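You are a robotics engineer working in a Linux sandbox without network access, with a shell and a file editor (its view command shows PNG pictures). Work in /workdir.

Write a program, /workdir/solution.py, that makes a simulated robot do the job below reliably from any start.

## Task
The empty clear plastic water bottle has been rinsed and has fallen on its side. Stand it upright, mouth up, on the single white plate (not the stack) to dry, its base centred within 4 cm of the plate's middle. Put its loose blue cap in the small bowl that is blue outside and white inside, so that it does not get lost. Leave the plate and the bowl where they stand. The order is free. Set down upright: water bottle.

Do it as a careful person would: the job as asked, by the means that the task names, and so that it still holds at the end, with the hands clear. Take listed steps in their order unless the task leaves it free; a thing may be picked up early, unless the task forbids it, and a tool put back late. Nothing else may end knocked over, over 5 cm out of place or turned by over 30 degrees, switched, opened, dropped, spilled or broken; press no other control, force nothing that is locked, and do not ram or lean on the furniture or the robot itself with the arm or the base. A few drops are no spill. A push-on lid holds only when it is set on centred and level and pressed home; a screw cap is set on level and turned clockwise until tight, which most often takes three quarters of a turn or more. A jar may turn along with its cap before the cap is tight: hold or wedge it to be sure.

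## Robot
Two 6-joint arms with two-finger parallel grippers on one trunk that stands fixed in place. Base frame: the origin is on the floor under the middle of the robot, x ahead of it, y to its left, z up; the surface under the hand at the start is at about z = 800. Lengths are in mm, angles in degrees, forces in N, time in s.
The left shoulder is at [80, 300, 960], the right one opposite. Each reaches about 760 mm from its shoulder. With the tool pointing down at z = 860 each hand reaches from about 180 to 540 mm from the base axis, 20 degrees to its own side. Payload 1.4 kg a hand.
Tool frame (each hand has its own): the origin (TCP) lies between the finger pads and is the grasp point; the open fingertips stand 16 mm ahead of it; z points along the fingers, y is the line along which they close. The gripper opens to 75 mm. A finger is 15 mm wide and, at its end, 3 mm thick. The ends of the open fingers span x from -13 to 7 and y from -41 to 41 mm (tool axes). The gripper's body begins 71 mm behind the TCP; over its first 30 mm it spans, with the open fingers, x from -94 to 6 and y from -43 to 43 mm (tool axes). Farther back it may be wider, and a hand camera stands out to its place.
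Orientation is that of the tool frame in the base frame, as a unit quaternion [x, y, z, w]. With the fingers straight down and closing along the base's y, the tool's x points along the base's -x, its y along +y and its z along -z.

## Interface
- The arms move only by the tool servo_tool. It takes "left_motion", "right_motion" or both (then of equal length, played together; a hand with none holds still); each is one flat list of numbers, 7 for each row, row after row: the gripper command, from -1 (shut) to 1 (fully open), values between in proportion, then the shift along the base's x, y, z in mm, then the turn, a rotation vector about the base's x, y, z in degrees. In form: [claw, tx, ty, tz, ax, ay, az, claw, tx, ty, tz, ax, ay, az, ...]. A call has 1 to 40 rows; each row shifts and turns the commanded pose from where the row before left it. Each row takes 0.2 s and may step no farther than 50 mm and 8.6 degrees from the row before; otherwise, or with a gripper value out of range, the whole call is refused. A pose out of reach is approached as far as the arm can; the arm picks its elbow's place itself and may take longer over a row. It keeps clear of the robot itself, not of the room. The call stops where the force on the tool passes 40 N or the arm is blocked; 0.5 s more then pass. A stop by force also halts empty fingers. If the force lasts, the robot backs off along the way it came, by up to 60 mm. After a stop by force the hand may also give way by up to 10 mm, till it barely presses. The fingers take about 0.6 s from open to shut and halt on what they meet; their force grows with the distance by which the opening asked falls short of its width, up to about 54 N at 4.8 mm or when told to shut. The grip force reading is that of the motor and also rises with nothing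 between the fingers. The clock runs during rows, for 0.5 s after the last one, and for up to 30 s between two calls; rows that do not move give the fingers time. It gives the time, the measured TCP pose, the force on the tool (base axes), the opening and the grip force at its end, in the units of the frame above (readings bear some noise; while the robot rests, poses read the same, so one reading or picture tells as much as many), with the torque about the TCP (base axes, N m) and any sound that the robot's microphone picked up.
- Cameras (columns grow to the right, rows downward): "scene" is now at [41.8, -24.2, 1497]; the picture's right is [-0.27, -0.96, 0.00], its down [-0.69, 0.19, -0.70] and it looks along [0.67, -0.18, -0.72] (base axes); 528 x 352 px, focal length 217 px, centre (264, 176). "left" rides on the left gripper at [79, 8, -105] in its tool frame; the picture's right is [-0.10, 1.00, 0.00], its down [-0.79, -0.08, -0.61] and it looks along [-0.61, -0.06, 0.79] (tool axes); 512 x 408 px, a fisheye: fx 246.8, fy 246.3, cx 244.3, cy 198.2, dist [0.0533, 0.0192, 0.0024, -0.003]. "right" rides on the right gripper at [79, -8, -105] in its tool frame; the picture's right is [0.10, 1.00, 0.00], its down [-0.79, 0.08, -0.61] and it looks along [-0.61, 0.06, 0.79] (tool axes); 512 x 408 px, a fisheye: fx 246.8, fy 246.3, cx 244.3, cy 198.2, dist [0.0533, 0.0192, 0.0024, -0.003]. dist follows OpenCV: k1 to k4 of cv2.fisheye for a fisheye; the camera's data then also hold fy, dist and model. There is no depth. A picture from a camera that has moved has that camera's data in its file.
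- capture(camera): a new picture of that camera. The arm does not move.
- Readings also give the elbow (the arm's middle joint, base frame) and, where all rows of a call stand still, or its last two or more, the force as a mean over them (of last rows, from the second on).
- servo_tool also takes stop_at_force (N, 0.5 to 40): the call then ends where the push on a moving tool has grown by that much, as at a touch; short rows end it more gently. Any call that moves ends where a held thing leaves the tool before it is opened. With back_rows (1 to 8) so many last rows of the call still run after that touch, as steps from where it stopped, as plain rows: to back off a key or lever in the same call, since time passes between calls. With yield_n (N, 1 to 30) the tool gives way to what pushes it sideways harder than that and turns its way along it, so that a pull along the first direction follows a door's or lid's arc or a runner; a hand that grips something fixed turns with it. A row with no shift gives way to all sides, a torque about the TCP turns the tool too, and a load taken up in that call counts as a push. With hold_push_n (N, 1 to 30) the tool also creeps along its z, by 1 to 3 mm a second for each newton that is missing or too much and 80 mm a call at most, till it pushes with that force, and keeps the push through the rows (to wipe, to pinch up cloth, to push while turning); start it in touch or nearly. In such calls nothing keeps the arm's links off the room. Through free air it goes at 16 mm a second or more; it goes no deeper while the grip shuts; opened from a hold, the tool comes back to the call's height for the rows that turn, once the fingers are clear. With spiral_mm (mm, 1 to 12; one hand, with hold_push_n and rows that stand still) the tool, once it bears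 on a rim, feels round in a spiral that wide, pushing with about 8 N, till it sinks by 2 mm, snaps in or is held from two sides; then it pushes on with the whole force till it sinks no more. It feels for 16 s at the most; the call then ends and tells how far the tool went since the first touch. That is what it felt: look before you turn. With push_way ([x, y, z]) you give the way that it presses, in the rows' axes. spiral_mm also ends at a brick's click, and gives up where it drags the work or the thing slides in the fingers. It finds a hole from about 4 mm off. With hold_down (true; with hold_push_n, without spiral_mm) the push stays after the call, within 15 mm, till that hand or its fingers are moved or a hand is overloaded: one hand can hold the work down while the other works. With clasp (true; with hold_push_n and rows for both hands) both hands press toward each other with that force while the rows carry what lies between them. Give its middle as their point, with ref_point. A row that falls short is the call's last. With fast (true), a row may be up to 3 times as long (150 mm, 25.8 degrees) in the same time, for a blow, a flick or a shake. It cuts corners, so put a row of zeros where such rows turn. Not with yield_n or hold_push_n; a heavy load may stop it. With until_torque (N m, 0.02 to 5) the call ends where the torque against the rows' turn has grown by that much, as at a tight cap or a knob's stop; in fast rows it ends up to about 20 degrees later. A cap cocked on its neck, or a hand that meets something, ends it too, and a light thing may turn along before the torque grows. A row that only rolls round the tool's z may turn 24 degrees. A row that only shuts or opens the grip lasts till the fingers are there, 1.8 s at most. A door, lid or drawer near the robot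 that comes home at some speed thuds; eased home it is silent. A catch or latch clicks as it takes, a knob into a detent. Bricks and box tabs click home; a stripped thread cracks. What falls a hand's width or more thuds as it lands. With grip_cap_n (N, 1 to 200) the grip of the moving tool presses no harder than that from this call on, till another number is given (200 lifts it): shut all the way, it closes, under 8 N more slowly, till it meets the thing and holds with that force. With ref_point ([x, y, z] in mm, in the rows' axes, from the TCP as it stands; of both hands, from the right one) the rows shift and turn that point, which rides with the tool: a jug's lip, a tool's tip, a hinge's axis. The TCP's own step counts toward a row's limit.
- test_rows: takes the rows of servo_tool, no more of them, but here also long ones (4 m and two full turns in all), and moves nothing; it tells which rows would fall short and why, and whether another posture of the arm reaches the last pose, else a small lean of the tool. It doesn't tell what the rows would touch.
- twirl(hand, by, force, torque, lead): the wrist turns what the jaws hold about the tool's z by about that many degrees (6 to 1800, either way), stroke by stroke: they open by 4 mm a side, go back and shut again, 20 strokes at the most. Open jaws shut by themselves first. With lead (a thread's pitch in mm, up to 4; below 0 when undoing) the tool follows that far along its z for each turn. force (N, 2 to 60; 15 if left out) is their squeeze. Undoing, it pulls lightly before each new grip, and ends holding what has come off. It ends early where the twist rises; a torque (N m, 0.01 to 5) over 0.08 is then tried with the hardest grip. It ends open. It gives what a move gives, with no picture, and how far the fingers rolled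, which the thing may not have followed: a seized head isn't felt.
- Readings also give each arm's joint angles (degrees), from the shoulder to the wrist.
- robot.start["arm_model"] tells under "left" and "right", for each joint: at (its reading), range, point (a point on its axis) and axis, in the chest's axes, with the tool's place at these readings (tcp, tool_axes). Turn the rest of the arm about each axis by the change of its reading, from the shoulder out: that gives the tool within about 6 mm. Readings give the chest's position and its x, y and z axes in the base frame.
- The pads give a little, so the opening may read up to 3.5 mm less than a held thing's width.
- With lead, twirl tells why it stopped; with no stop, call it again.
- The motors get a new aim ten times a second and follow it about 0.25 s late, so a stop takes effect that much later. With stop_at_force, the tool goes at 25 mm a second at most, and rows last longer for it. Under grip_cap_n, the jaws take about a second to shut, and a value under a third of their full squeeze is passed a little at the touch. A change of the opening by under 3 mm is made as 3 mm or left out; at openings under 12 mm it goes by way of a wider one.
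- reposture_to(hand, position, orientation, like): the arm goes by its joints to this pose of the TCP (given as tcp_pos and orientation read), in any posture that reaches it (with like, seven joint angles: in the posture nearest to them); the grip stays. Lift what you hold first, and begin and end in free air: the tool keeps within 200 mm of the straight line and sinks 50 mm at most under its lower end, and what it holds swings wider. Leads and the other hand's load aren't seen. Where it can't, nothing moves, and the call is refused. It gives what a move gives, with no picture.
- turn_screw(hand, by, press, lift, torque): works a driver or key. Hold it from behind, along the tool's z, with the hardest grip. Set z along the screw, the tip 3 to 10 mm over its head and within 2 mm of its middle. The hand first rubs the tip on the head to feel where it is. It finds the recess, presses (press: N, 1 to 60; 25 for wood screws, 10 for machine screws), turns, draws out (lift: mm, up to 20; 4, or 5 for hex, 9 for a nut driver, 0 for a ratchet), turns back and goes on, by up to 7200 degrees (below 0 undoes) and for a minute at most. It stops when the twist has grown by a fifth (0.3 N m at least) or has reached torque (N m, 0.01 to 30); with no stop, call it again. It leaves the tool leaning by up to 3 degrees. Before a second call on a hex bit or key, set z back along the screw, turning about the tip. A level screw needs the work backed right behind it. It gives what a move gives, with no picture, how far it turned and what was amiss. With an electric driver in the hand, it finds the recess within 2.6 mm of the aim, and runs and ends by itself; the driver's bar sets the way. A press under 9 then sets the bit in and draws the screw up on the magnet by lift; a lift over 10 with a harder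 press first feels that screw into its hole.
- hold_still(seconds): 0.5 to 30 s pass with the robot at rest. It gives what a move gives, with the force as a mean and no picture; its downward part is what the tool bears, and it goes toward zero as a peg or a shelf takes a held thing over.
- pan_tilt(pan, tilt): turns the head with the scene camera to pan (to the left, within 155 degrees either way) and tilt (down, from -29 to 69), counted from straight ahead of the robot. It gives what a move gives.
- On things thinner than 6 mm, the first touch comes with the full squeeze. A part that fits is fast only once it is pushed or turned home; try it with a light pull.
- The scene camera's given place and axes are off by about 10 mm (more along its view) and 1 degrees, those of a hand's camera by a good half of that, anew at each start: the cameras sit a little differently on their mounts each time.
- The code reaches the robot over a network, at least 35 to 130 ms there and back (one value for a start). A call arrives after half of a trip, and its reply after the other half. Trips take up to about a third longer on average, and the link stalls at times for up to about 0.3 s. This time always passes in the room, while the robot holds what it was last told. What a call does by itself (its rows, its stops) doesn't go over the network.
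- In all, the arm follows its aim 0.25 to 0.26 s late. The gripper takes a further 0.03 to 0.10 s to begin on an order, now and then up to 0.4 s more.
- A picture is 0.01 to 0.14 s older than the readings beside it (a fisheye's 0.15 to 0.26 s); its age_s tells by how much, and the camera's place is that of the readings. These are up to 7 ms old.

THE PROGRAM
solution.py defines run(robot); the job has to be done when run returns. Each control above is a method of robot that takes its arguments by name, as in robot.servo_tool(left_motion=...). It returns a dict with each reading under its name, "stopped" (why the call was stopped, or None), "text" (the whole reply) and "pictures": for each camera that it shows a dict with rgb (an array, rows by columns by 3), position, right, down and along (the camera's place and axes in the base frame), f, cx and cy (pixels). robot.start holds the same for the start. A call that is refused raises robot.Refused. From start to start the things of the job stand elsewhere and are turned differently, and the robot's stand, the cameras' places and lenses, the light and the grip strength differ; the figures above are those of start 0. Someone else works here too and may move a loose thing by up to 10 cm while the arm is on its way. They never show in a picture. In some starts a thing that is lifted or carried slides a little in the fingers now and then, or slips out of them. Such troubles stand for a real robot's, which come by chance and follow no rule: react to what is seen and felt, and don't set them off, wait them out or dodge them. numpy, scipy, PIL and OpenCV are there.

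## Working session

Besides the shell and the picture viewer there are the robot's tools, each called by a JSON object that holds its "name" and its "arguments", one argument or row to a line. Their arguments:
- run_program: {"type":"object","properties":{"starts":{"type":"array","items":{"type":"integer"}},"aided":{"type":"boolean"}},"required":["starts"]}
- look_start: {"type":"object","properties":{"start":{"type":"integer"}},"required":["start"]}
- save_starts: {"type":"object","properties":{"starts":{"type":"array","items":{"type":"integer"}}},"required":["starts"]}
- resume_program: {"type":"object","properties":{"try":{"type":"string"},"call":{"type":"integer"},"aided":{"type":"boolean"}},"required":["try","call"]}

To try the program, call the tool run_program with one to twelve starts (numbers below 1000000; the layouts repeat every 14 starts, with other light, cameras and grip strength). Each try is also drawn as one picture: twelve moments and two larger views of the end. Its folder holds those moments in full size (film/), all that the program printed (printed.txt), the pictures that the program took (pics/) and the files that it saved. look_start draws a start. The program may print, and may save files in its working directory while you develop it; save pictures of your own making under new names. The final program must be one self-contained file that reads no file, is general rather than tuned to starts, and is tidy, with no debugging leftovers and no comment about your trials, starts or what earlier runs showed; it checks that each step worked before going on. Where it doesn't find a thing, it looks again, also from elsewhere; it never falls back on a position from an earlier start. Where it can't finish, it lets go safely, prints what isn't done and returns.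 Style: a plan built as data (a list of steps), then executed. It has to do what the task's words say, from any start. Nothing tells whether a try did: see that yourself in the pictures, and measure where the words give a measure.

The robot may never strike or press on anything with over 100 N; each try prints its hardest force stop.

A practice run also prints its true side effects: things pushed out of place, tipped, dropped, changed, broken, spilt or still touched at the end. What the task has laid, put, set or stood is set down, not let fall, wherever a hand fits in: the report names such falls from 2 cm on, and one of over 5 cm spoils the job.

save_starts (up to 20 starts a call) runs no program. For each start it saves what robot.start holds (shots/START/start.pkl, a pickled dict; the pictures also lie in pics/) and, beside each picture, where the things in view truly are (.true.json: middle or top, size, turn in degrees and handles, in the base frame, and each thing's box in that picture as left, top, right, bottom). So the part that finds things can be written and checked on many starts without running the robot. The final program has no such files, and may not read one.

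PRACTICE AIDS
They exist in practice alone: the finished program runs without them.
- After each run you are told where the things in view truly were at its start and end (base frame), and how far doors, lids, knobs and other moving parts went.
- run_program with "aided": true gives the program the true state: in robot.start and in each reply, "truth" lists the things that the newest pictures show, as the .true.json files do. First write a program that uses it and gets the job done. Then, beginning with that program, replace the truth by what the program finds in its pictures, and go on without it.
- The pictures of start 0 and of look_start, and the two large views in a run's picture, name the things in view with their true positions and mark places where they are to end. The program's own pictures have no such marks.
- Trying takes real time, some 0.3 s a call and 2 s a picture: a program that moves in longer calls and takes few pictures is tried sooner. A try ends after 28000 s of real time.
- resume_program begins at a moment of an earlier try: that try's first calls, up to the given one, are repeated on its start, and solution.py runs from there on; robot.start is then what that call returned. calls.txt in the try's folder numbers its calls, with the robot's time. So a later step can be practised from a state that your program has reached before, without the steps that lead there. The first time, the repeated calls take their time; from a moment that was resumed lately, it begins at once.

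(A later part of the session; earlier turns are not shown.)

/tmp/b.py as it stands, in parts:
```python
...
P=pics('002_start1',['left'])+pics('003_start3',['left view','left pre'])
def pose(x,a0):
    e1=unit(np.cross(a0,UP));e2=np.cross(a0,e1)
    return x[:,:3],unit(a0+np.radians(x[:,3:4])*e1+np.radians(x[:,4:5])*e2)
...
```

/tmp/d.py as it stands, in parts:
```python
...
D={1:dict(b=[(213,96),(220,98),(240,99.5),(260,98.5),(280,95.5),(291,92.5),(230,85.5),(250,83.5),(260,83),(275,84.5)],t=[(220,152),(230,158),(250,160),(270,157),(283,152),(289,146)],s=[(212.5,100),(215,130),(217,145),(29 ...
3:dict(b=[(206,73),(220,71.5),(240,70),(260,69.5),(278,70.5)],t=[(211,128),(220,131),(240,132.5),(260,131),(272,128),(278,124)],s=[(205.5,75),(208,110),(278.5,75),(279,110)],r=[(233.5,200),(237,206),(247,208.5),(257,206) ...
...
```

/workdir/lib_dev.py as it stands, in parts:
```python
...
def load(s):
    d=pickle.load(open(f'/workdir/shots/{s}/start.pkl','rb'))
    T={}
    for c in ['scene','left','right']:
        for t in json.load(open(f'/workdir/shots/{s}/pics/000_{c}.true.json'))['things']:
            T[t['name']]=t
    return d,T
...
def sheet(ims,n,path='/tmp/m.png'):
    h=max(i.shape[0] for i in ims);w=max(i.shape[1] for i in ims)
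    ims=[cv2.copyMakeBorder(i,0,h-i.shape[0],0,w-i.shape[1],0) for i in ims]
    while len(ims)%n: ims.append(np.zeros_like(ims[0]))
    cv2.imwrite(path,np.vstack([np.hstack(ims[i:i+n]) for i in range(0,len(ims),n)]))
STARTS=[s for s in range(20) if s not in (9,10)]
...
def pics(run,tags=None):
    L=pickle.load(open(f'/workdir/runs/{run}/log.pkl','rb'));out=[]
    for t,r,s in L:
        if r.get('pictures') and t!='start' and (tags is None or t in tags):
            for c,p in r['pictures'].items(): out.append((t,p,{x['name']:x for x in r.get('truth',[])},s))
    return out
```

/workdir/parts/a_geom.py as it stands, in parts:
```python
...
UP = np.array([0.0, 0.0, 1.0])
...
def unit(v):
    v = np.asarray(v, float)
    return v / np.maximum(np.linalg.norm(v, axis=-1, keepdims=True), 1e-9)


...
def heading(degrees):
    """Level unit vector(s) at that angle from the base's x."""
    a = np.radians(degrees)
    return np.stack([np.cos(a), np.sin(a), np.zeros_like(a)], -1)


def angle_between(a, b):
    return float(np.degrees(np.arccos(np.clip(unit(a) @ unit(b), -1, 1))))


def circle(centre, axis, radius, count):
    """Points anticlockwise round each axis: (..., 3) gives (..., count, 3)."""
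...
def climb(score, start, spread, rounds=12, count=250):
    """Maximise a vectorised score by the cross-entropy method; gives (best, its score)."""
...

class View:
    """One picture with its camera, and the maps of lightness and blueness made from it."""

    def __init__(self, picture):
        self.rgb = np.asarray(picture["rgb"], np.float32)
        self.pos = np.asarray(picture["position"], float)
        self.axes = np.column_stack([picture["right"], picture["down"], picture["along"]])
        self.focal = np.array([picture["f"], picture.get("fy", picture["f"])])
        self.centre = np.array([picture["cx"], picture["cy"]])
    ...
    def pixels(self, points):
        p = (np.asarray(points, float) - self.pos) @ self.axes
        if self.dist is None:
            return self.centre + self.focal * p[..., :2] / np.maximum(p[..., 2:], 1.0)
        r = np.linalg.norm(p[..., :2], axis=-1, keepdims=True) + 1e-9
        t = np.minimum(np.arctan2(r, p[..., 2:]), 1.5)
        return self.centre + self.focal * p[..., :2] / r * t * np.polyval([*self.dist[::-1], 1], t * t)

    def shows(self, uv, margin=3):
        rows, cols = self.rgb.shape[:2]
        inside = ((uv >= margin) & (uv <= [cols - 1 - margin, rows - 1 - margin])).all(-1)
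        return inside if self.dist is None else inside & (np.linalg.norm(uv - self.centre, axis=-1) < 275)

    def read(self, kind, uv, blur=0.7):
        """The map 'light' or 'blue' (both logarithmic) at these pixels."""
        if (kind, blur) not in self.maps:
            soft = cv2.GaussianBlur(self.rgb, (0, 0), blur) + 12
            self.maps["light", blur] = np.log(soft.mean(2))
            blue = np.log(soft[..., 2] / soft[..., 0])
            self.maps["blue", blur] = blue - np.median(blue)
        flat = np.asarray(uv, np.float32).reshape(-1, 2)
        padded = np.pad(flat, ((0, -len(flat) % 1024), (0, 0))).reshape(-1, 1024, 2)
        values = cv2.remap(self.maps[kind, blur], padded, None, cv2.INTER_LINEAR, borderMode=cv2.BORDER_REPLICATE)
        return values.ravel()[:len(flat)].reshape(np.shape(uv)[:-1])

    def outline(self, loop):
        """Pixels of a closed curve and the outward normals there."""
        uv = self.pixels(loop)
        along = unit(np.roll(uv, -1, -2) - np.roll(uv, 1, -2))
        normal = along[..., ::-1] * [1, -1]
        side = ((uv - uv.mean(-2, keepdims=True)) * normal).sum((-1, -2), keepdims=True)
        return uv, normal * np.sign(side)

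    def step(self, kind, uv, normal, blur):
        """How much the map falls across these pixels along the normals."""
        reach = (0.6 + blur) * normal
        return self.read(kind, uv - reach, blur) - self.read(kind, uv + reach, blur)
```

View /tmp/m.png

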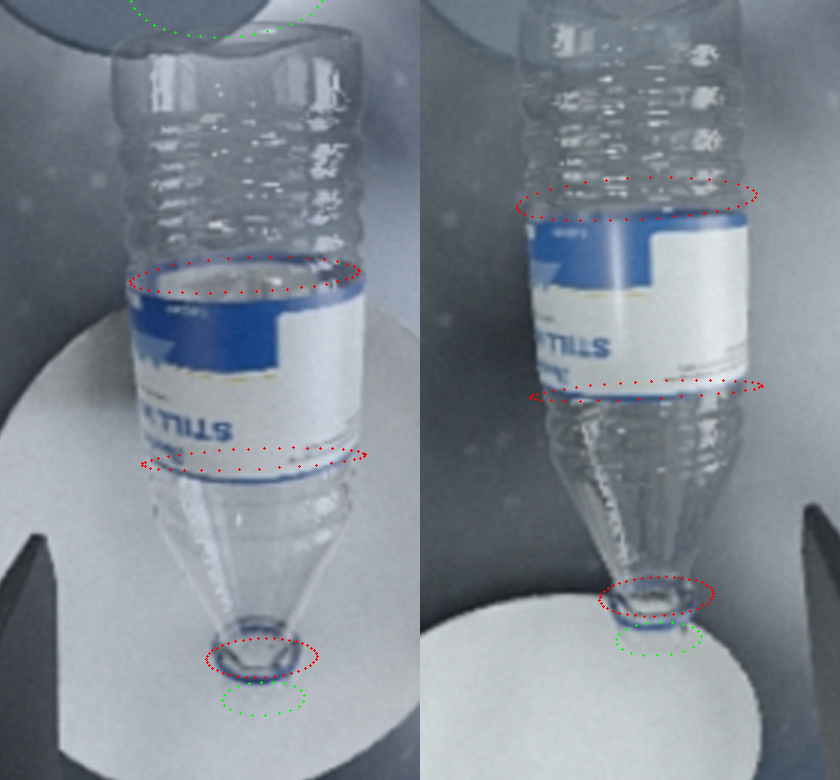

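```bash
cd /workdir; cat > /tmp/d2.py <<'E'
src=open('/tmp/d.py').read()
exec(src.split('def res')[0])
ang={1:dict(b=[-75,-50,-15,15,45,80,-145,-178,165,140],t=[-65,-40,-5,30,55,80],r=[-90,-50,0,50,90,180]),3:dict(b=[-80,-35,-5,30,80],t=[-65,-40,-5,30,55,80],r=[-90,-50,0,50,90,180])}
def res(z):
    out=[];n=13
    for j,i in enumerate(D):
        v=View(P[i][1]);tl=np.radians(P[i][2]['water bottle']['tilt']);a0=np.array([0,-np.sin(tl),np.cos(tl)])
        c,a=pose(z[None,3+5*j:8+5*j],a0);c=c[0];a=a[0]
        f=v.pos-c;f=unit(f-a*(f@a));s=np.cross(a,f);s*=np.sign(s@v.axes[:,0])
        for k,h,r in [('b',-z[0],32),('t',z[0],32),('r',z[1],z[2])]:
            for q in D[i][k]:
                t=np.radians(z[n]);n+=1;out+=list(v.pixels(c+a*h+r*(np.cos(t)*f+np.sin(t)*s))-q)
        for q in D[i]['s']:
            nn=unit(np.cross(ray(v,q),a));out.append(abs(nn@(c-v.pos))-32)
    return np.array(out)
r=least_squares(res,np.r_[23,97,15,542,98,840,0,0,485,130,828,0,0,sum([ang[i][k] for i in D for k in 'btr'],[])]);print(r.x[:13],np.abs(r.fun).max(),r.fun.std())
exec('ims=[]'+src.split('ims=[]')[1])
E
python3 /tmp/d2.py
```

```text
[ 24.  108.8  15.1 537.4 108.5 854.9  -0.2  -3.9 477.5 152.2 848.2   3.4
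  -0.6] 1.1015483408781392 0.34905383708236104
```

View /tmp/m.png

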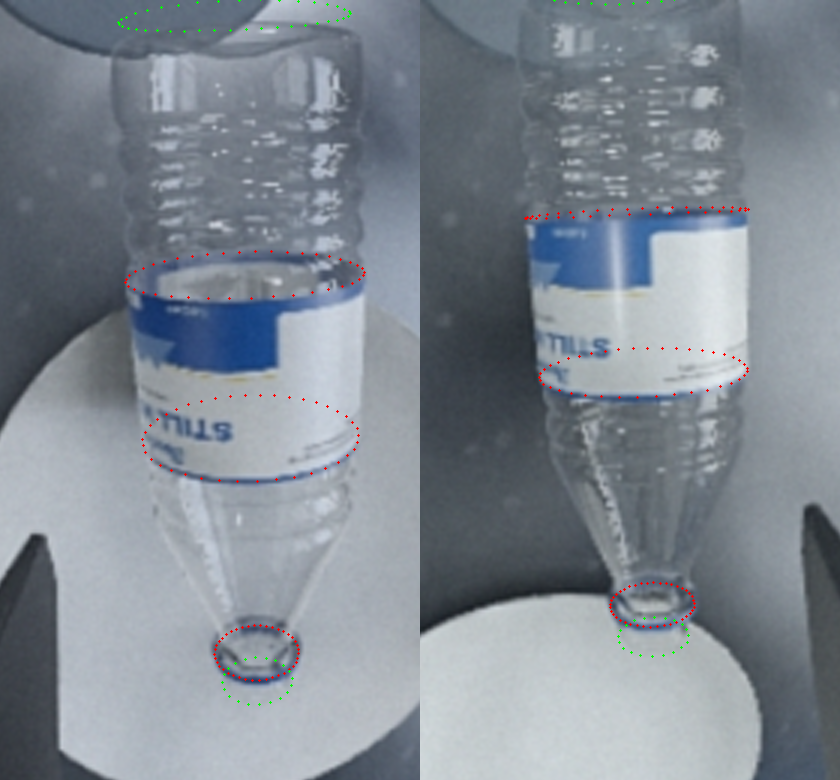

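```bash
cd /workdir; cat > parts/b_see.py <<'E'


# ---------------------------------------------------------------- finding things

class Found:
    """A round thing: its middle (a dish's: that of its rim; the bottle's: that of its label) and axis."""

    def __init__(self, centre, axis=UP, score=0.0):
        self.centre, self.axis, self.score = np.asarray(centre, float), unit(axis), score

    def at(self, height):
        return self.centre + height * self.axis

    def carried(self, pos, rot):
        return Found(pos + rot @ self.centre, rot @ self.axis, self.score)

    def seen_from(self, pos, rot):
        return self.carried(-rot.T @ pos, rot.T)


def rim_score(view, centre, axis, radius, blur):
    """How well a white dish's rim runs along this circle, from -1 to 1."""
    uv, normal = view.outline(circle(centre, axis, radius, 64))
    light = np.tanh(view.step("light", uv, normal, blur) / 0.2)
    warm = np.tanh(-view.step("blue", uv, normal, blur) / 0.08)
    edge = 0.65 * np.maximum(light, -0.5 * light) + 0.35 * warm
    shown = view.shows(uv)
    return (edge * shown).sum(-1) / np.maximum(shown.sum(-1), 32)


def plate_score(view, centre, axis, blur):
    return rim_score(view, centre, axis, PLATE_RADIUS, blur)


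def bowl_score(view, centre, axis, blur):
    """The rim, and blue on the part of the outer wall that faces the camera."""
    wall = circle(centre - 12 * axis, axis, BOWL_RADIUS - 3, 16)
    facing = (unit(wall - centre[..., None, :] - 2 * axis[..., None, :]) * unit(view.pos - wall)).sum(-1) > 0.1
    uv = view.pixels(wall)
    facing &= view.shows(uv)
    inside = view.read("blue", view.pixels(circle(centre, axis, 40, 8)), blur)
    blue = np.tanh((view.read("blue", uv, blur) - np.median(inside, -1, keepdims=True)) / 0.3)
    outside = ((blue * facing).sum(-1) + 0.7) / (facing.sum(-1) + 1)
    return rim_score(view, centre, axis, BOWL_RADIUS, blur) + 0.6 * (outside - 1)


def cap_score(view, centre, axis, blur):
    """Blue that ends all along the cap's silhouette."""
    loop = circle(centre, axis, CAP_RADIUS, 32)
    near = ((loop - centre[..., None, :]) * (view.pos - loop)).sum(-1, keepdims=True) > 0
    top = axis * np.sign(((view.pos - centre) * axis).sum(-1, keepdims=True)) * CAP_HEIGHT / 2
    uv = view.pixels(loop + np.where(near, -1, 1) * top[..., None, :])
    edge = np.tanh(view.step("blue", uv, view.outline(loop)[1], blur) / 0.4)
    core = np.tanh(np.median(view.read("blue", view.pixels(circle(centre, axis, 7, 5)), blur), -1) / 0.4)
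    shown = view.shows(uv)
    return 0.75 * (edge * shown).sum(-1) / np.maximum(shown.sum(-1), 20) + 0.25 * core


def bottle_score(view, centre, axis, blur):
    """The label's two blue borders and its sides, and the blue ring on the neck."""
    sight = view.pos - centre
    distance = np.linalg.norm(sight, axis=-1, keepdims=True)
    ahead = (sight * axis).sum(-1, keepdims=True)
    front = sight - ahead * axis
    reach = np.maximum(np.linalg.norm(front, axis=-1, keepdims=True), BOTTLE_RADIUS + 5)
    front = unit(front)
    side = np.cross(axis, front)
    pixel = distance / view.focal[0]
    gap = (1.2 + 1.4 * blur) * pixel * np.minimum(distance / reach, 2)
    full = np.clip(0.22 / pixel / max(blur, 0.9), 0.07, 0.3)
    limb = np.arccos(BOTTLE_RADIUS / reach)

    def surface(height, angle):
        round_ = np.cos(angle)[..., None] * front[..., None, :] + np.sin(angle)[..., None] * side[..., None, :]
        return view.pixels(centre[..., None, :] + height[..., None] * axis[..., None, :] + BOTTLE_RADIUS * round_)

    def border(height, half, angle):
        """Blueness of a band against what lies below it and above it, and which of its points show."""
        uv = [surface(height + way * (gap + half), angle) for way in (0, -1, 1)]
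        on, below, above = (view.read("blue", u, blur) for u in uv)
        return np.tanh((on - below) / full), np.tanh((on - above) / full), view.shows(uv[0])

    near, far = limb * np.linspace(-0.85, 0.85, 14), np.pi + (np.pi - limb) * np.linspace(-0.6, 0.6, 6)
    below, above, shown = border(LABEL_BAND, 1.0, near)
    score = ((0.75 * below + 0.45 * np.maximum(above, 0)) * shown).mean(-1)
    below, above, shown = border(LABEL_LINE, 0.0, near)
    score += (np.minimum(below, above) * shown).mean(-1)
    for height, way in ((LABEL_BAND, -1), (LABEL_LINE, 1)):
        below, above, shown = border(height, 0.5, far)
        open_end = np.clip((way * (ahead - height) / reach)[..., 0] / 0.15, 0, 1)
        score += 0.3 * open_end * (np.minimum(below, above) * shown).mean(-1)
    for way in (-1, 1):
        uv = surface(np.linspace(LABEL_BAND + 4, LABEL_LINE - 3, 6) + 0 * gap, way * limb)
        normal = unit(uv[..., -1:, :] - uv[..., :1, :])[..., ::-1] * [1, -1]
        edge = np.abs(view.step("light", uv, normal, blur)) + 0.5 * np.abs(view.step("blue", uv, normal, blur))
        score += 0.4 * np.tanh(edge / 0.3).mean(-1)
    uv, normal = view.outline(circle(centre + NECK_RING * axis, axis, NECK_RADIUS, 20))
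    on, out, within = (view.read("blue", uv + way * (1.5 + 1.4 * blur) * normal, blur) for way in (0, 1, -1))
    ring = 0.7 * np.tanh((on - out) / full) + 0.5 * np.tanh((on - within) / full)
    return (score + (ring * view.shows(uv)).mean(-1)) / 3


def refine(view, score, guess, shift, lean=0.0, blurs=(1.6, 0.7), count=200, rounds=9):
    """Fit a thing near a guess; shift (mm) and lean (degrees) tell how far off that may be."""
    across = circle([0, 0, 0], guess.axis, 1.0, 4)[:2]
    doubt = np.maximum([*np.broadcast_to(shift, 3), lean, lean], 1e-3)
    best, spread = np.zeros(5), doubt

    def poses(x):
        return guess.centre + x[..., :3], unit(guess.axis + np.radians(x[..., 3:]) @ across)

    for blur in blurs:
        best, _ = climb(lambda x: score(view, *poses(x), blur) - 0.003 * np.square(x / doubt).sum(-1),
                        best, spread, rounds, count)
        spread = np.minimum(doubt, spread * 0.4)
    return Found(*poses(best), float(score(view, *poses(best[None]), blurs[-1])[0]))


def spots(view, height, spacing, near=None, within=0.0):
    """A grid over the counter at that height, as far as the view shows it."""
    x, y = np.meshgrid(*(np.arange(low, high, spacing) for low, high in WORK_AREA))
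    grid = np.column_stack([x.ravel(), y.ravel(), np.full(x.size, float(height))])
    if near is not None:
        grid = grid[np.linalg.norm((grid - near)[:, :2], axis=1) < within]
    return grid[view.shows(view.pixels(grid))]


def peaks(view, score, centres, axes, blur, count):
    """The best of these poses that lie apart from each other."""
    values = np.concatenate([score(view, centres[i:i + 4000], axes[i:i + 4000], blur)
                             for i in range(0, len(centres), 4000)] or [[]])
    found = []
    while len(found) < count and np.isfinite(values).any():
        i = np.argmax(values)
        found.append(Found(centres[i], axes[i], values[i]))
        values[(np.linalg.norm(centres - centres[i], axis=1) < 22) & (axes @ axes[i] > 0.9)] = -np.inf
    return found
E
cat > parts/a0_const.py <<'E'
COUNTER = 800.0
WORK_AREA = ((290, 740), (-620, 480))
PLATE_RADIUS, PLATE_RIM, PLATE_FLOOR = 99.3, 19.0, 6.0
BOWL_RADIUS, BOWL_RIM, BOWL_FLOOR = 59.2, 57.0, 7.5
CAP_RADIUS, CAP_HEIGHT = 15.8, 12.5
BOTTLE_RADIUS, NECK_RADIUS = 32.0, 15.1
LABEL_BAND, LABEL_LINE, NECK_RING = -22.0, 24.0, 108.8
E
cat > /tmp/e.py <<'E'
import sys,time;sys.path.insert(0,'/workdir')
from lib_dev import *
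for f in ['a_geom','a0_const','b_see']: exec(open(f'/workdir/parts/{f}.py').read())
np.set_printoptions(precision=1,suppress=True,linewidth=200)
if __name__=='__main__':
  S=[(s,load(s)[0]['pictures']['scene'],load(s)[1]) for s in STARTS]+[(t,p,T) for t,p,T,s in pics('003_start3',['scene survey'])]
  for s,p,T in S:
    v=View(p);out=[]
    for name,sc,h,sp in [('side plate',plate_score,819,7),('rice bowl',bowl_score,857,6),('lid',cap_score,806.5,5)]:
        g=spots(v,h,sp);c=[refine(v,sc,f,[4,4,3],0,(0.7,),80,5) for f in peaks(v,sc,g,np.tile(UP,(len(g),1)),1.0,4)]
        e=[np.linalg.norm((f.centre-T[name]['centre'])[:2]) for f in c]
        ok=[f for f,d in zip(c,e) if d<45];no=[f for f,d in zip(c,e) if d>=45]
        out.append(f"{name[-5:]} "+(f"{max(f.score for f in ok):.2f} {(max(ok,key=lambda f:f.score).centre-T[name]['centre'])[:2].round()}" if ok else 'none')+(f" / {max(f.score for f in no):.2f} {max(no,key=lambda f:f.score).centre[:2].round()}" if no else ''))
    print(s,*out,sep=' | ')
E
time python3 /tmp/e.py
```

```text
0 | plate 0.61 [-28. -16.] / 0.54 [700. 481.] |  bowl 0.47 [-21. -11.] / 0.31 [738. -90.] | lid 0.84 [-25. -13.] / 0.69 [511. 166.]
1 | plate 0.59 [-7.  3.] / 0.37 [ 724. -584.] |  bowl 0.42 [-5. 11.] / 0.18 [738. -70.] | lid 0.78 [-6.  8.] / 0.53 [541. 150.]
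2 | plate 0.61 [-7. -6.] / 0.43 [ 555. -424.] |  bowl 0.26 [-10. -20.] / 0.09 [ 614. -581.] | lid 0.82 [-10.  -7.] / 0.67 [606. 145.]
3 | plate 0.64 [-0.  5.] / 0.40 [ 527. -339.] |  bowl 0.60 [ 4. 10.] / 0.26 [715. -71.] | lid 0.82 [1. 7.] / 0.65 [501. 189.]
4 | plate 0.70 [ 5. -3.] / 0.41 [ 577. -345.] |  bowl 0.20 [2. 4.] / 0.07 [388. 322.] | lid 0.82 [ 4. -2.] / 0.74 [555. 236.]
5 | plate 0.72 [-15.  10.] / 0.36 [430. 312.] |  bowl 0.58 [-14.  13.] / 0.24 [743.  -8.] | lid 0.73 [-15.  13.] / 0.67 [551. 265.]
6 | plate 0.69 [-21.   2.] / 0.50 [ 572. -323.] |  bowl 0.60 [-8.  7.] / 0.25 [741. -69.] | lid 0.84 [-14.   2.] / 0.63 [528. 187.]
7 | plate 0.60 [3. 8.] / 0.41 [ 590. -329.] |  bowl 0.25 [7. 8.] / 0.05 [465.  36.] | lid 0.73 [7. 8.] / 0.54 [582. 161.]
8 | plate 0.68 [ -3. -25.] / 0.44 [ 576. -407.] |  bowl none / 0.14 [ 584. -590.] | lid 0.80 [ -3. -20.] / 0.59 [545. 106.]
11 | plate 0.67 [-17.   3.] / 0.59 [ 683. -566.] |  bowl 0.20 [-19.  11.] / 0.11 [ 717. -351.] | lid 0.85 [-19.   8.] / 0.63 [544. 185.]
12 | plate 0.48 [ 15. -16.] / 0.37 [ 584. -388.] |  bowl 0.27 [ 22. -22.] / 0.04 [289. -55.] | lid 0.80 [ 16. -23.] / 0.52 [607. 149.]
13 | plate 0.64 [-6. 21.] / 0.38 [430. 360.] |  bowl 0.10 [-6. 23.] / 0.12 [374. 261.] | lid 0.83 [-5. 18.] / 0.64 [551. 202.]
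14 | plate 0.76 [-10. -13.] / 0.41 [ 736. -621.] |  bowl 0.65 [-14. -10.] / 0.12 [285. -50.] | lid 0.85 [-10. -12.] / 0.72 [537. 170.]
15 | plate 0.62 [14.  6.] / 0.44 [ 743. -582.] |  bowl 0.39 [ 9. 11.] / 0.06 [ 288. -102.] | lid 0.78 [12. 10.] / 0.49 [562. 159.]
16 | plate 0.63 [-10.  15.] / 0.40 [ 580. -398.] |  bowl 0.20 [-2. 14.] / 0.06 [300.  -9.] | lid 0.81 [-5. 16.] / 0.66 [597. 159.]
17 | plate 0.81 [7. 7.] / 0.41 [458. 287.] |  bowl 0.68 [14.  6.] / 0.37 [743. -65.] | lid 0.83 [11.  2.] / 0.67 [512. 195.]
18 | plate 0.62 [  5. -12.] / 0.36 [448. 297.] |  bowl 0.06 [ 14. -13.] / 0.05 [388. 315.] | lid 0.82 [ 10. -14.] / 0.66 [562. 233.]
19 | plate 0.54 [23. -6.] / 0.39 [ 544. -333.] |  bowl 0.58 [ 20. -11.] / 0.05 [292.  -2.] | lid 0.81 [ 21. -11.] / 0.66 [591. 259.]
scene survey | plate 0.65 [2. 5.] / 0.47 [ 738. -371.] |  bowl 0.89 [5. 6.] / 0.27 [731. -74.] | lid 0.83 [4. 5.] / 0.68 [500. 187.]
scene survey | plate 0.65 [1. 4.] / 0.47 [ 738. -371.] |  bowl 0.88 [4. 7.] / 0.28 [731. -74.] | lid 0.75 [12.  2.] / 0.69 [500. 187.]
real	0m9.148s
user	0m8.662s
sys	0m0.961s
```

```bash
cd /workdir; python3 - <<'E'
s=open('parts/b_see.py').read()
s=s.replace('''    return rim_score(view, centre, axis, PLATE_RADIUS, blur)
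''','''    """The rim, and an even, pale face within it."""
    face = view.pixels(np.concatenate([circle(centre, axis, r, 10) for r in (45, 80)], -2))
    shown = view.shows(face)
    light, blue = view.read("light", face, 1.6), view.read("blue", face, 1.6)
    white = np.quantile(light, 0.7, -1, keepdims=True)
    even = (np.abs(light - white) < 0.2) & (np.abs(blue - np.median(blue, -1, keepdims=True)) < 0.04) & (blue < 0.03)
    even = (even * shown).sum(-1) / np.maximum(shown.sum(-1), 8)
    return rim_score(view, centre, axis, PLATE_RADIUS, blur) + 0.4 * (np.minimum(even / 0.7, 1) - 1)
''')
s+='''

def find_lying_bottle(view, near=None, within=0.0):
    """Search the counter for the label's blue, then try every heading round it."""
    grid = spots(view, COUNTER + BOTTLE_RADIUS + 6, 7, near, within)
    distance = np.linalg.norm(grid - view.pos, axis=1).mean() if len(grid) else 1.0
    blur = float(np.round(np.clip(3 * view.focal[0] / distance, 1.0, 3.0)))
    ring = view.pixels(circle(grid + 15 * UP, UP, 24, 16))
    blue = view.read("blue", ring, 1.0)
    grid = grid[blue.max(-1) - blue.min(-1) > 0.1]
    axes = heading(np.arange(0, 360, 7.5))
    rough = peaks(view, bottle_score, np.repeat(grid, len(axes), 0), np.tile(axes, (len(grid), 1)), blur, 10)
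    return [refine(view, bottle_score, guess, 7, 7, (blur, 0.7), 150, 7) for guess in rough]
'''
open('parts/b_see.py','w').write(s)
E
cat > /tmp/g.py <<'E'
__name__='x';exec(open('/tmp/e.py').read())
S=[(s,load(s)[0]['pictures']['scene'],load(s)[1]) for s in STARTS[:12]]+[(t,p,T) for t,p,T,s in pics('003_start3',['scene survey','left view','left pre','scene end'])+pics('002_start1',['left'])]
ims=[]
for s,p,T in S:
    t0=time.time();v=View(p);c=sorted(find_lying_bottle(v),key=lambda f:-f.score);f=c[0]
    o=[g for g in c if np.linalg.norm(g.centre-f.centre)>20 or g.axis@f.axis<.9]
    print(s,round(f.score,2),f.at(16)-T['water bottle']['centre'],'yaw',np.degrees(np.arctan2(f.axis[1],f.axis[0])).round(),'tilt',round(angle_between(f.axis,UP)),T['water bottle']['tilt'],'next',[(round(g.score,2),g.centre.round()) for g in o[:1]],round(time.time()-t0,1))
E
python3 /tmp/g.py
```

```text
0 0.8 [-24.7 -16.4  -3.3] yaw -85.0 tilt 91 89 next [(0.78, array([488., 131., 853.]))] 2.4
1 0.65 [-1.4  2.3 -9. ] yaw -89.0 tilt 100 103 next [(0.6, array([536., 251., 834.]))] 2.8
2 0.75 [-10.9  -5.1  16.4] yaw -92.0 tilt 85 87 next [(0.67, array([560.,  23., 841.]))] 1.7
3 0.81 [-8.9  6.1  8.9] yaw -88.0 tilt 94 91 next [(0.64, array([475., 151., 845.]))] 2.9
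4 0.8 [-6.4 -4.1 13.5] yaw -84.0 tilt 94 88 next [(0.66, array([523., 245., 839.]))] 2.7
5 0.78 [-15.2  12.    2.5] yaw -83.0 tilt 96 86 next [(0.66, array([538., 230., 830.]))] 2.2
6 0.72 [-28.4   5.8  13.3] yaw -72.0 tilt 95 91 next [(0.62, array([504., 287., 855.]))] 2.7
7 0.67 [ 144.4 -465.1  -14.3] yaw -41.0 tilt 88 105 next [(0.64, array([549., 133., 837.]))] 2.8
8 0.72 [ -6.5 -26.2   7.8] yaw -76.0 tilt 94 90 next [(0.63, array([524.,  75., 843.]))] 2.6
11 0.79 [-21.   -0.9  18. ] yaw -74.0 tilt 99 91 next [(0.77, array([523., 150., 835.]))] 2.3
12 0.6 [ 36.  123.5 -15.6] yaw -89.0 tilt 104 106 next [(0.58, array([557., 115., 838.]))] 2.0
13 0.77 [-5.2 22.   0.8] yaw -87.0 tilt 93 91 next [(0.66, array([539.,  81., 839.]))] 2.8
scene survey 0.76 [-8.1  4.3  9.3] yaw -90.0 tilt 90 91 next [(0.65, array([755., -31., 845.]))] 2.3
scene survey 0.78 [-11.9   1.7  18.1] yaw -76.0 tilt 101 91 next [(0.66, array([754., -31., 847.]))] 2.1
left view 0.7 [-8.4  3.8 14.8] yaw -93.0 tilt 90 91 next [(0.38, array([748., 129., 829.]))] 2.2
left pre 0.79 [-7.7  4.8 14.7] yaw -93.0 tilt 91 91 next [(0.52, array([ 739., -412.,  826.]))] 2.8
left pre 0.54 [ 215.  -544.7    0.3] yaw 22.0 tilt 85 91 next [(0.52, array([ 691., -428.,  830.]))] 2.9
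scene end 0.65 [310.9  99.    6. ] yaw -100.0 tilt 93 90 next [(0.65, array([686., 476., 838.]))] 2.0
left 0.64 [  6.3 -14.6   9.8] yaw -91.0 tilt 99 103 next [(0.38, array([584.,   9., 833.]))] 2.2
left 0.43 [ 42.1 -77.1 -12.7] yaw 93.0 tilt 98 103 next [(0.42, array([543., 103., 844.]))] 1.8
left 0.41 [ 11.2 -18.8  -2.5] yaw -85.0 tilt 88 103 next [(0.4, array([ 744., -616.,  842.]))] 1.9
```

```bash
cd /workdir; cat > /tmp/h.py <<'E'
__name__='x';exec(open('/tmp/e.py').read())
ims=[]
for s in [7,12,6,1]:
    d,T=load(s);v=View(d['pictures']['scene']);u=v.pixels(np.array(T['water bottle']['centre'])).astype(int)
    v.read('blue',np.zeros((1,2)),0.7);b=v.maps['blue',0.7];l=v.maps['light',0.7]
    th=cv2.morphologyEx(b,cv2.MORPH_TOPHAT,cv2.getStructuringElement(cv2.MORPH_ELLIPSE,(7,7)))
    cr=lambda m:cv2.resize(np.clip(m[u[1]-30:u[1]+30,u[0]-50:u[0]+80],0,255).astype(np.uint8),None,fx=4,fy=4,interpolation=cv2.INTER_NEAREST)
    g=lambda m:cv2.cvtColor(cr(m),cv2.COLOR_GRAY2BGR)
    ims+=[cr(v.rgb[...,::-1]*1.2),g(b*500+110),g(th*1200)]
    pl=v.pixels(np.array(T['side plate']['centre'])+[0,-50,0]);print(s,v.read('blue',pl[None]),v.read('light',pl[None]),np.median(l))
sheet(ims,3)
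E
python3 /tmp/h.py
```

```text
7 [-0.] [4.9] 4.3589296
12 [-0.1] [5.4] 4.8412275
6 [-0.] [5.2] 4.7424326
1 [-0.] [5.2] 4.7727594
```

View /tmp/m.png

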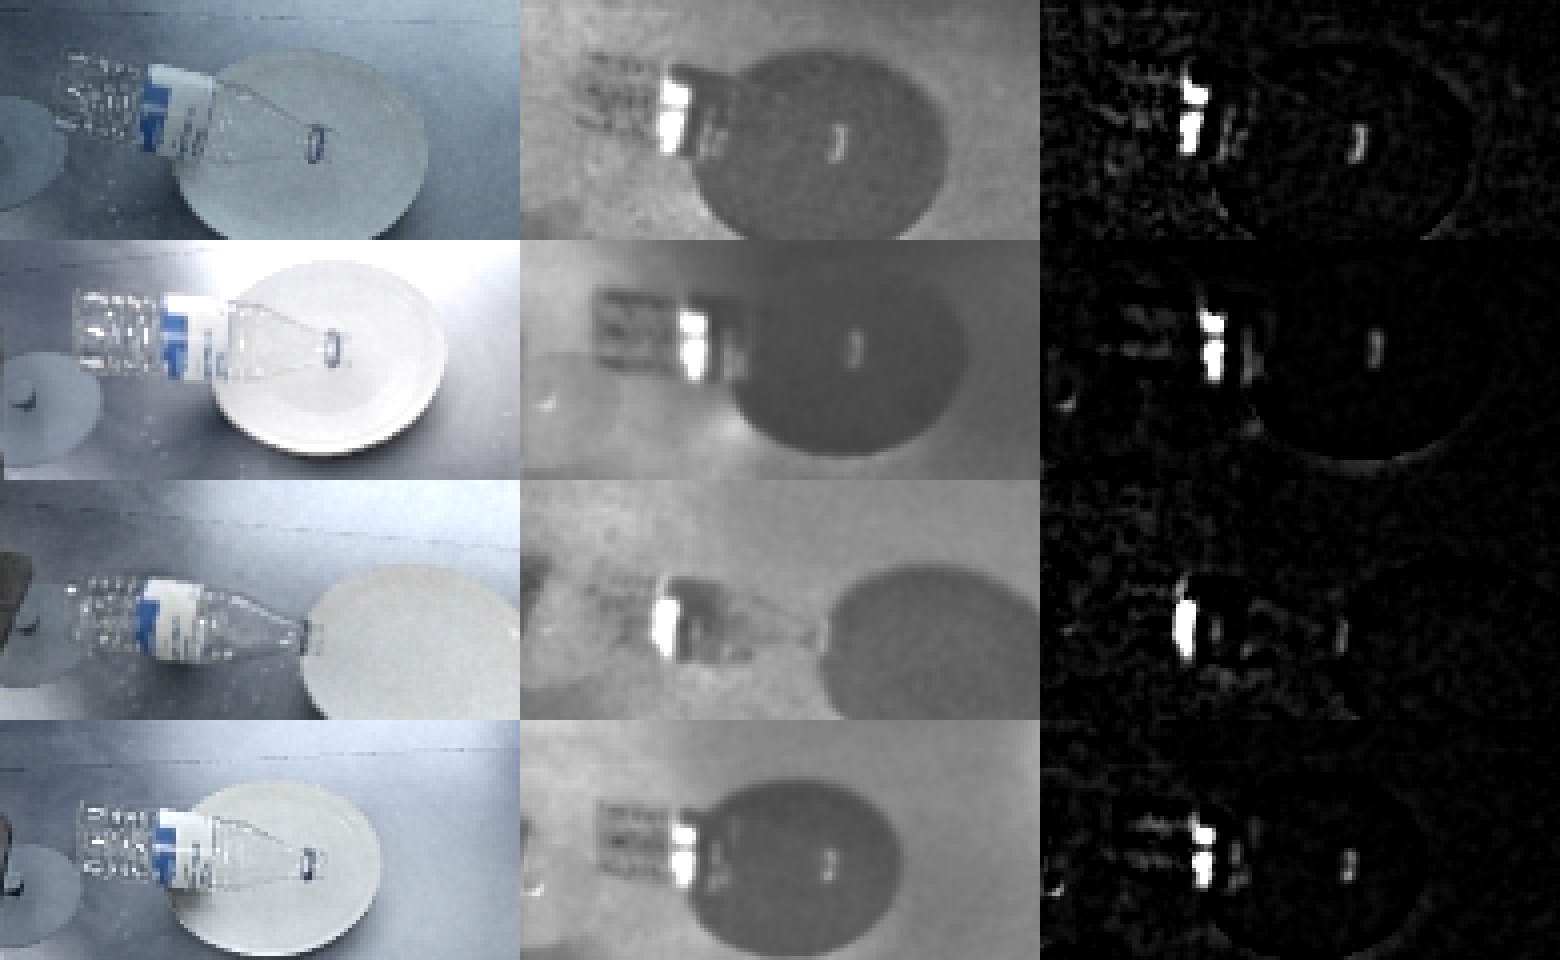

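```bash
cd /workdir; python3 - <<'E'
s=open('parts/a_geom.py').read()
a=s.index('    def read(self');b=s.index('    def outline')
s=s[:a]+'''    def map(self, kind, blur):
        """'light' and 'blue' are logarithmic; 'ink' is near 1 within blur pixels of blue print."""
        if (kind, blur) not in self.maps:
            if kind == "ink":
                blue = self.map("blue", 0.7)
                lines = cv2.morphologyEx(blue, cv2.MORPH_TOPHAT, disc(5))
                ink = np.clip(np.maximum((lines - 0.03) / 0.12, (blue - 0.3) / 0.2), 0, 1)
                made = cv2.GaussianBlur(cv2.dilate(ink, disc(int(blur))), (0, 0), 0.5 + blur / 2)
            else:
                soft = cv2.GaussianBlur(self.rgb, (0, 0), blur) + 12
                made = np.log(soft.mean(2) if kind == "light" else soft[..., 2] / soft[..., 0])
                made -= np.median(made)
            self.maps[kind, blur] = made
        return self.maps[kind, blur]

    def read(self, kind, uv, blur=0.7):
        """A map's values at these pixels."""
        flat = np.asarray(uv, np.float32).reshape(-1, 2)
        padded = np.pad(flat, ((0, 1024 - len(flat) % 1024), (0, 0))).reshape(-1, 1024, 2)
        values = cv2.remap(self.map(kind, blur), padded, None, cv2.INTER_LINEAR, borderMode=cv2.BORDER_REPLICATE)
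        return values.ravel()[:len(flat)].reshape(np.shape(uv)[:-1])

'''+s[b:]
s=s.replace('''class View:''','''def disc(radius):
    return cv2.getStructuringElement(cv2.MORPH_ELLIPSE, (2 * radius + 1, 2 * radius + 1))


class View:''')
open('parts/a_geom.py','w').write(s)
s=open('parts/b_see.py').read()
a=s.index('def bottle_score');b=s.index('def refine');c=s.index('def find_lying_bottle')
s=s[:a]+'''class Barrel:
    """The wall of the bottle in many trial poses, as one camera sees it; angle 0 faces the camera."""

    def __init__(self, view, centre, axis):
        self.view, self.centre, self.axis = view, centre, axis
        sight = view.pos - centre
        self.distance = np.linalg.norm(sight, axis=-1, keepdims=True)
        self.ahead = (sight * axis).sum(-1, keepdims=True)
        front = sight - self.ahead * axis
        self.reach = np.maximum(np.linalg.norm(front, axis=-1, keepdims=True), BOTTLE_RADIUS + 5)
        self.limb = np.arccos(BOTTLE_RADIUS / self.reach)
        self.front = unit(front)
        self.side = np.cross(axis, self.front)

    def pixels(self, height, angle, radius=BOTTLE_RADIUS):
        height, angle = np.asarray(height, float)[..., None], angle[..., None]
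        out = np.cos(angle) * self.front[:, None] + np.sin(angle) * self.side[:, None]
        return self.view.pixels(self.centre[:, None] + height * self.axis[:, None] + radius * out)


def rough_bottle_score(view, centre, axis, blur):
    """Blue near the label's borders and the neck's ring, a pale label, and no blue between them."""
    wall = Barrel(view, centre, axis)
    arc = wall.limb * np.linspace(-0.75, 0.75, 5)
    band, line, ring = (view.read("ink", wall.pixels(height, arc, radius), slack).mean(-1) for height, radius, slack in
                        ((LABEL_BAND, BOTTLE_RADIUS, blur), (LABEL_LINE, BOTTLE_RADIUS, blur),
                         (NECK_RING, NECK_RADIUS, blur + 1)))
    face = wall.pixels([6, 2, 4, 2, 6], arc)
    pale = (np.clip(0.5 + view.read("light", face) / 0.5, 0, 1)
            * np.clip(1 - view.read("blue", face) / 0.12, 0, 1)).mean(-1)
    clear = np.concatenate([wall.pixels([-45, -60, -50, -60, -45], arc), wall.pixels([45, 60, 70, 60, 45], arc, 22),
                            wall.pixels([112, 130, 138, 130, 112], 1.8 * arc, 30)], 1)
    clear = 1 - view.read("ink", clear, 1).mean(-1)
    return ((band + 0.1) * (line + 0.2) * (ring + 0.15) * (pale + 0.05) * clear ** 3) ** 0.5


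def bottle_score(view, centre, axis, blur):
    """The label's two blue borders and its sides, and the blue ring on the neck."""
    wall = Barrel(view, centre, axis)
    pixel = wall.distance / view.focal[0]
    gap = (1.2 + 1.4 * blur) * pixel * np.minimum(wall.distance / wall.reach, 2)
    full = np.clip(0.22 / pixel / max(blur, 0.9), 0.07, 0.3)

    def border(height, half, angle):
        """How much bluer a band is than what lies below it and above it, where it shows."""
        uv = [wall.pixels(height + way * (gap + half), angle) for way in (0, -1, 1)]
        on, below, above = (view.read("blue", u, blur) for u in uv)
        return (np.tanh((on - other) / full) * view.shows(uv[0]) for other in (below, above))

    near, far = wall.limb * np.linspace(-0.85, 0.85, 14), np.pi + (np.pi - wall.limb) * np.linspace(-0.6, 0.6, 6)
    below, above = border(LABEL_BAND, 1.0, near)
    score = (0.75 * below + 0.45 * np.maximum(above, 0)).mean(-1)
    score += np.minimum(*border(LABEL_LINE, 0.0, near)).mean(-1)
    for height, way in ((LABEL_BAND, -1), (LABEL_LINE, 1)):
        open_end = np.clip((way * (wall.ahead - height) / wall.reach)[:, 0] / 0.15, 0, 1)
        score += 0.3 * open_end * np.minimum(*border(height, 0.5, far)).mean(-1)
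    for way in (-1, 1):
        uv = wall.pixels(np.linspace(LABEL_BAND + 4, LABEL_LINE - 3, 6), way * wall.limb)
        normal = unit(uv[:, -1:] - uv[:, :1])[..., ::-1] * [1, -1]
        edge = np.abs(view.step("light", uv, normal, blur)) + 0.5 * np.abs(view.step("blue", uv, normal, blur))
        score += 0.4 * np.tanh(edge / 0.3).mean(-1)
    uv, normal = view.outline(circle(centre + NECK_RING * axis, axis, NECK_RADIUS, 20))
    on, out, within = (view.read("blue", uv + way * (1.5 + 1.4 * blur) * normal, blur) for way in (0, 1, -1))
    ring = 0.7 * np.tanh((on - out) / full) + 0.5 * np.tanh((on - within) / full)
    return (score + (ring * view.shows(uv)).mean(-1)) / 3


'''+s[b:c]+'''def fit_bottle(view, guess, shift, lean):
    """The bottle near a guess. Its score needs the rough and the fine match alike."""
    slack = int(np.clip(0.5 * np.max(shift) * view.focal[0] / np.linalg.norm(guess.centre - view.pos), 1, 6))
    rough = refine(view, rough_bottle_score, guess, shift, lean, (slack, max(slack // 2, 1)), 150, 5)
    fits = [refine(view, bottle_score, start, np.minimum(shift, 5), min(lean, 5), (1.6, 0.7), 200, 8)
            for start in (guess, rough)]
    best = max(fits, key=lambda fit: fit.score)
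    best.score *= min(1.0, rough_bottle_score(view, best.centre[None], best.axis[None], 1)[0] / 0.6)
    return best


def find_lying_bottle(view, near=None, within=0.0):
    """Try every heading and slope wherever blue print lies beside something pale."""
    grid = spots(view, COUNTER + BOTTLE_RADIUS + 6, 7, near, within)
    round_ = view.pixels(circle(grid + 15 * UP, UP, 24, 16))
    pale = (view.read("light", round_) > 0) & (view.read("blue", round_) < 0.05)
    grid = grid[(view.read("ink", round_, 2).max(-1) > 0.4) & (pale.sum(-1) >= 3)]
    if not len(grid):
        return None
    slack = int(np.clip(4 * view.focal[0] / np.linalg.norm(grid - view.pos, axis=1).min(), 1, 5))
    axes = np.concatenate([unit(heading(np.arange(0, 360, 7.5)) + slope * UP) for slope in (0.04, -0.2)])
    rough = peaks(view, rough_bottle_score, np.repeat(grid, len(axes), 0), np.tile(axes, (len(grid), 1)), slack, 6)
    return sorted((fit_bottle(view, guess, 8, 7) for guess in rough), key=lambda fit: -fit.score)
'''
open('parts/b_see.py','w').write(s)
E
sed -i 's/STARTS\[:12\]/STARTS/' /tmp/g.py; python3 /tmp/g.py
```

```text
0 0.54 [-22.  -15.3  -6.4] yaw -86.0 tilt 92 89 next [(np.float32(0.52), array([495., 134., 848.]))] 1.2
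1 0.46 [  1.    3.6 -11.3] yaw -96.0 tilt 97 103 next [(np.float32(0.19), array([429., 395., 833.]))] 1.0
2 0.55 [-12.4  -5.7  18.4] yaw -92.0 tilt 85 87 next [(np.float32(0.31), array([570.,  25., 833.]))] 0.9
3 0.63 [-11.    5.6  12. ] yaw -88.0 tilt 94 91 next [(np.float32(0.26), array([ 445., -266.,  824.]))] 1.2
4 0.51 [-0.1 -2.5  8.2] yaw -85.0 tilt 94 88 next [(np.float32(0.34), array([523., 112., 837.]))] 1.1
5 0.49 [-9.7 13.6 -2.4] yaw -84.0 tilt 96 86 next [(np.float32(0.34), array([514., 137., 837.]))] 0.9
6 0.33 [ -19.2 -385.1   -5.8] yaw 145.0 tilt 134 91 next [(np.float32(0.29), array([505., 154., 844.]))] 0.8
7 0.49 [ 10.7   5.9 -21.3] yaw -90.0 tilt 95 105 next [(np.float32(0.23), array([ 639., -334.,  853.]))] 1.3
8 0.42 [ -2.4 -25.   -2.3] yaw -86.0 tilt 93 90 next [(np.float32(0.17), array([433., 365., 836.]))] 1.1
11 0.43 [-7.9  2.8 -3.1] yaw -86.0 tilt 93 91 next [(np.float32(0.32), array([516., 147., 848.]))] 1.0
12 0.28 [ 24.8 -13.5 -18.3] yaw -91.0 tilt 96 106 next [(np.float32(0.18), array([ 523., -318.,  835.]))] 1.0
13 0.56 [-5.8 22.   0.9] yaw -86.0 tilt 94 91 next [(np.float32(0.45), array([421., 434., 834.]))] 1.3
14 0.3 [-13.  -12.1  12.2] yaw -80.0 tilt 89 89 next [(np.float32(0.26), array([748., -49., 834.]))] 1.1
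15 0.42 [ 20.8   8.9 -10.8] yaw -93.0 tilt 99 103 next [(np.float32(0.25), array([445., 408., 832.]))] 1.0
16 0.54 [-12.7  14.    6.6] yaw -91.0 tilt 86 87 next [(np.float32(0.31), array([563.,  40., 833.]))] 0.9
17 0.48 [ -11.  -393.8   -5.4] yaw 127.0 tilt 124 91 next [(np.float32(0.33), array([420., 402., 845.]))] 1.2
18 0.6 [ -1.3 -11.   15.4] yaw -85.0 tilt 93 88 next [(np.float32(0.32), array([530., 107., 832.]))] 0.9
19 0.49 [20.7 -1.  10.3] yaw -87.0 tilt 91 86 next [(np.float32(0.31), array([575., 221., 832.]))] 0.9
scene survey 0.63 [-9.4  3.9 11.3] yaw -90.0 tilt 90 91 next [(np.float32(0.17), array([ 422., -263.,  827.]))] 1.1
scene survey 0.62 [-9.2  3.9 13.3] yaw -90.0 tilt 92 91 next [(np.float32(0.14), array([734., -90., 852.]))] 1.0
left view 0.7 [-8.1  3.3 13.5] yaw -93.0 tilt 90 91 next [(np.float32(0.09), array([728.,  14., 838.]))] 1.3
left pre 0.79 [-7.4  4.5 13.8] yaw -93.0 tilt 91 91 next [(np.float32(0.52), array([478., 151., 849.]))] 1.3
left pre 0.75 [-6.9  5.3 13.8] yaw -93.0 tilt 91 91 next [(np.float32(0.46), array([479., 151., 847.]))] 1.3
scene end 0.17 [-33.4 -17.7  -3.6] yaw -80.0 tilt 80 90 next [(np.float32(0.17), array([ 423., -132.,  843.]))] 1.1
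left 0.64 [  6.2 -14.5   9.7] yaw -90.0 tilt 99 103 next [(np.float32(0.2), array([549.,  97., 840.]))] 1.2
left 0.62 [  2.5 -10.4   9.5] yaw -90.0 tilt 99 103 next [(np.float32(0.2), array([546.,  98., 840.]))] 1.2
left 0.59 [ 1.1 -7.9  8.6] yaw -90.0 tilt 99 103 next [(np.float32(0.17), array([547.,  95., 836.]))] 1.2
```

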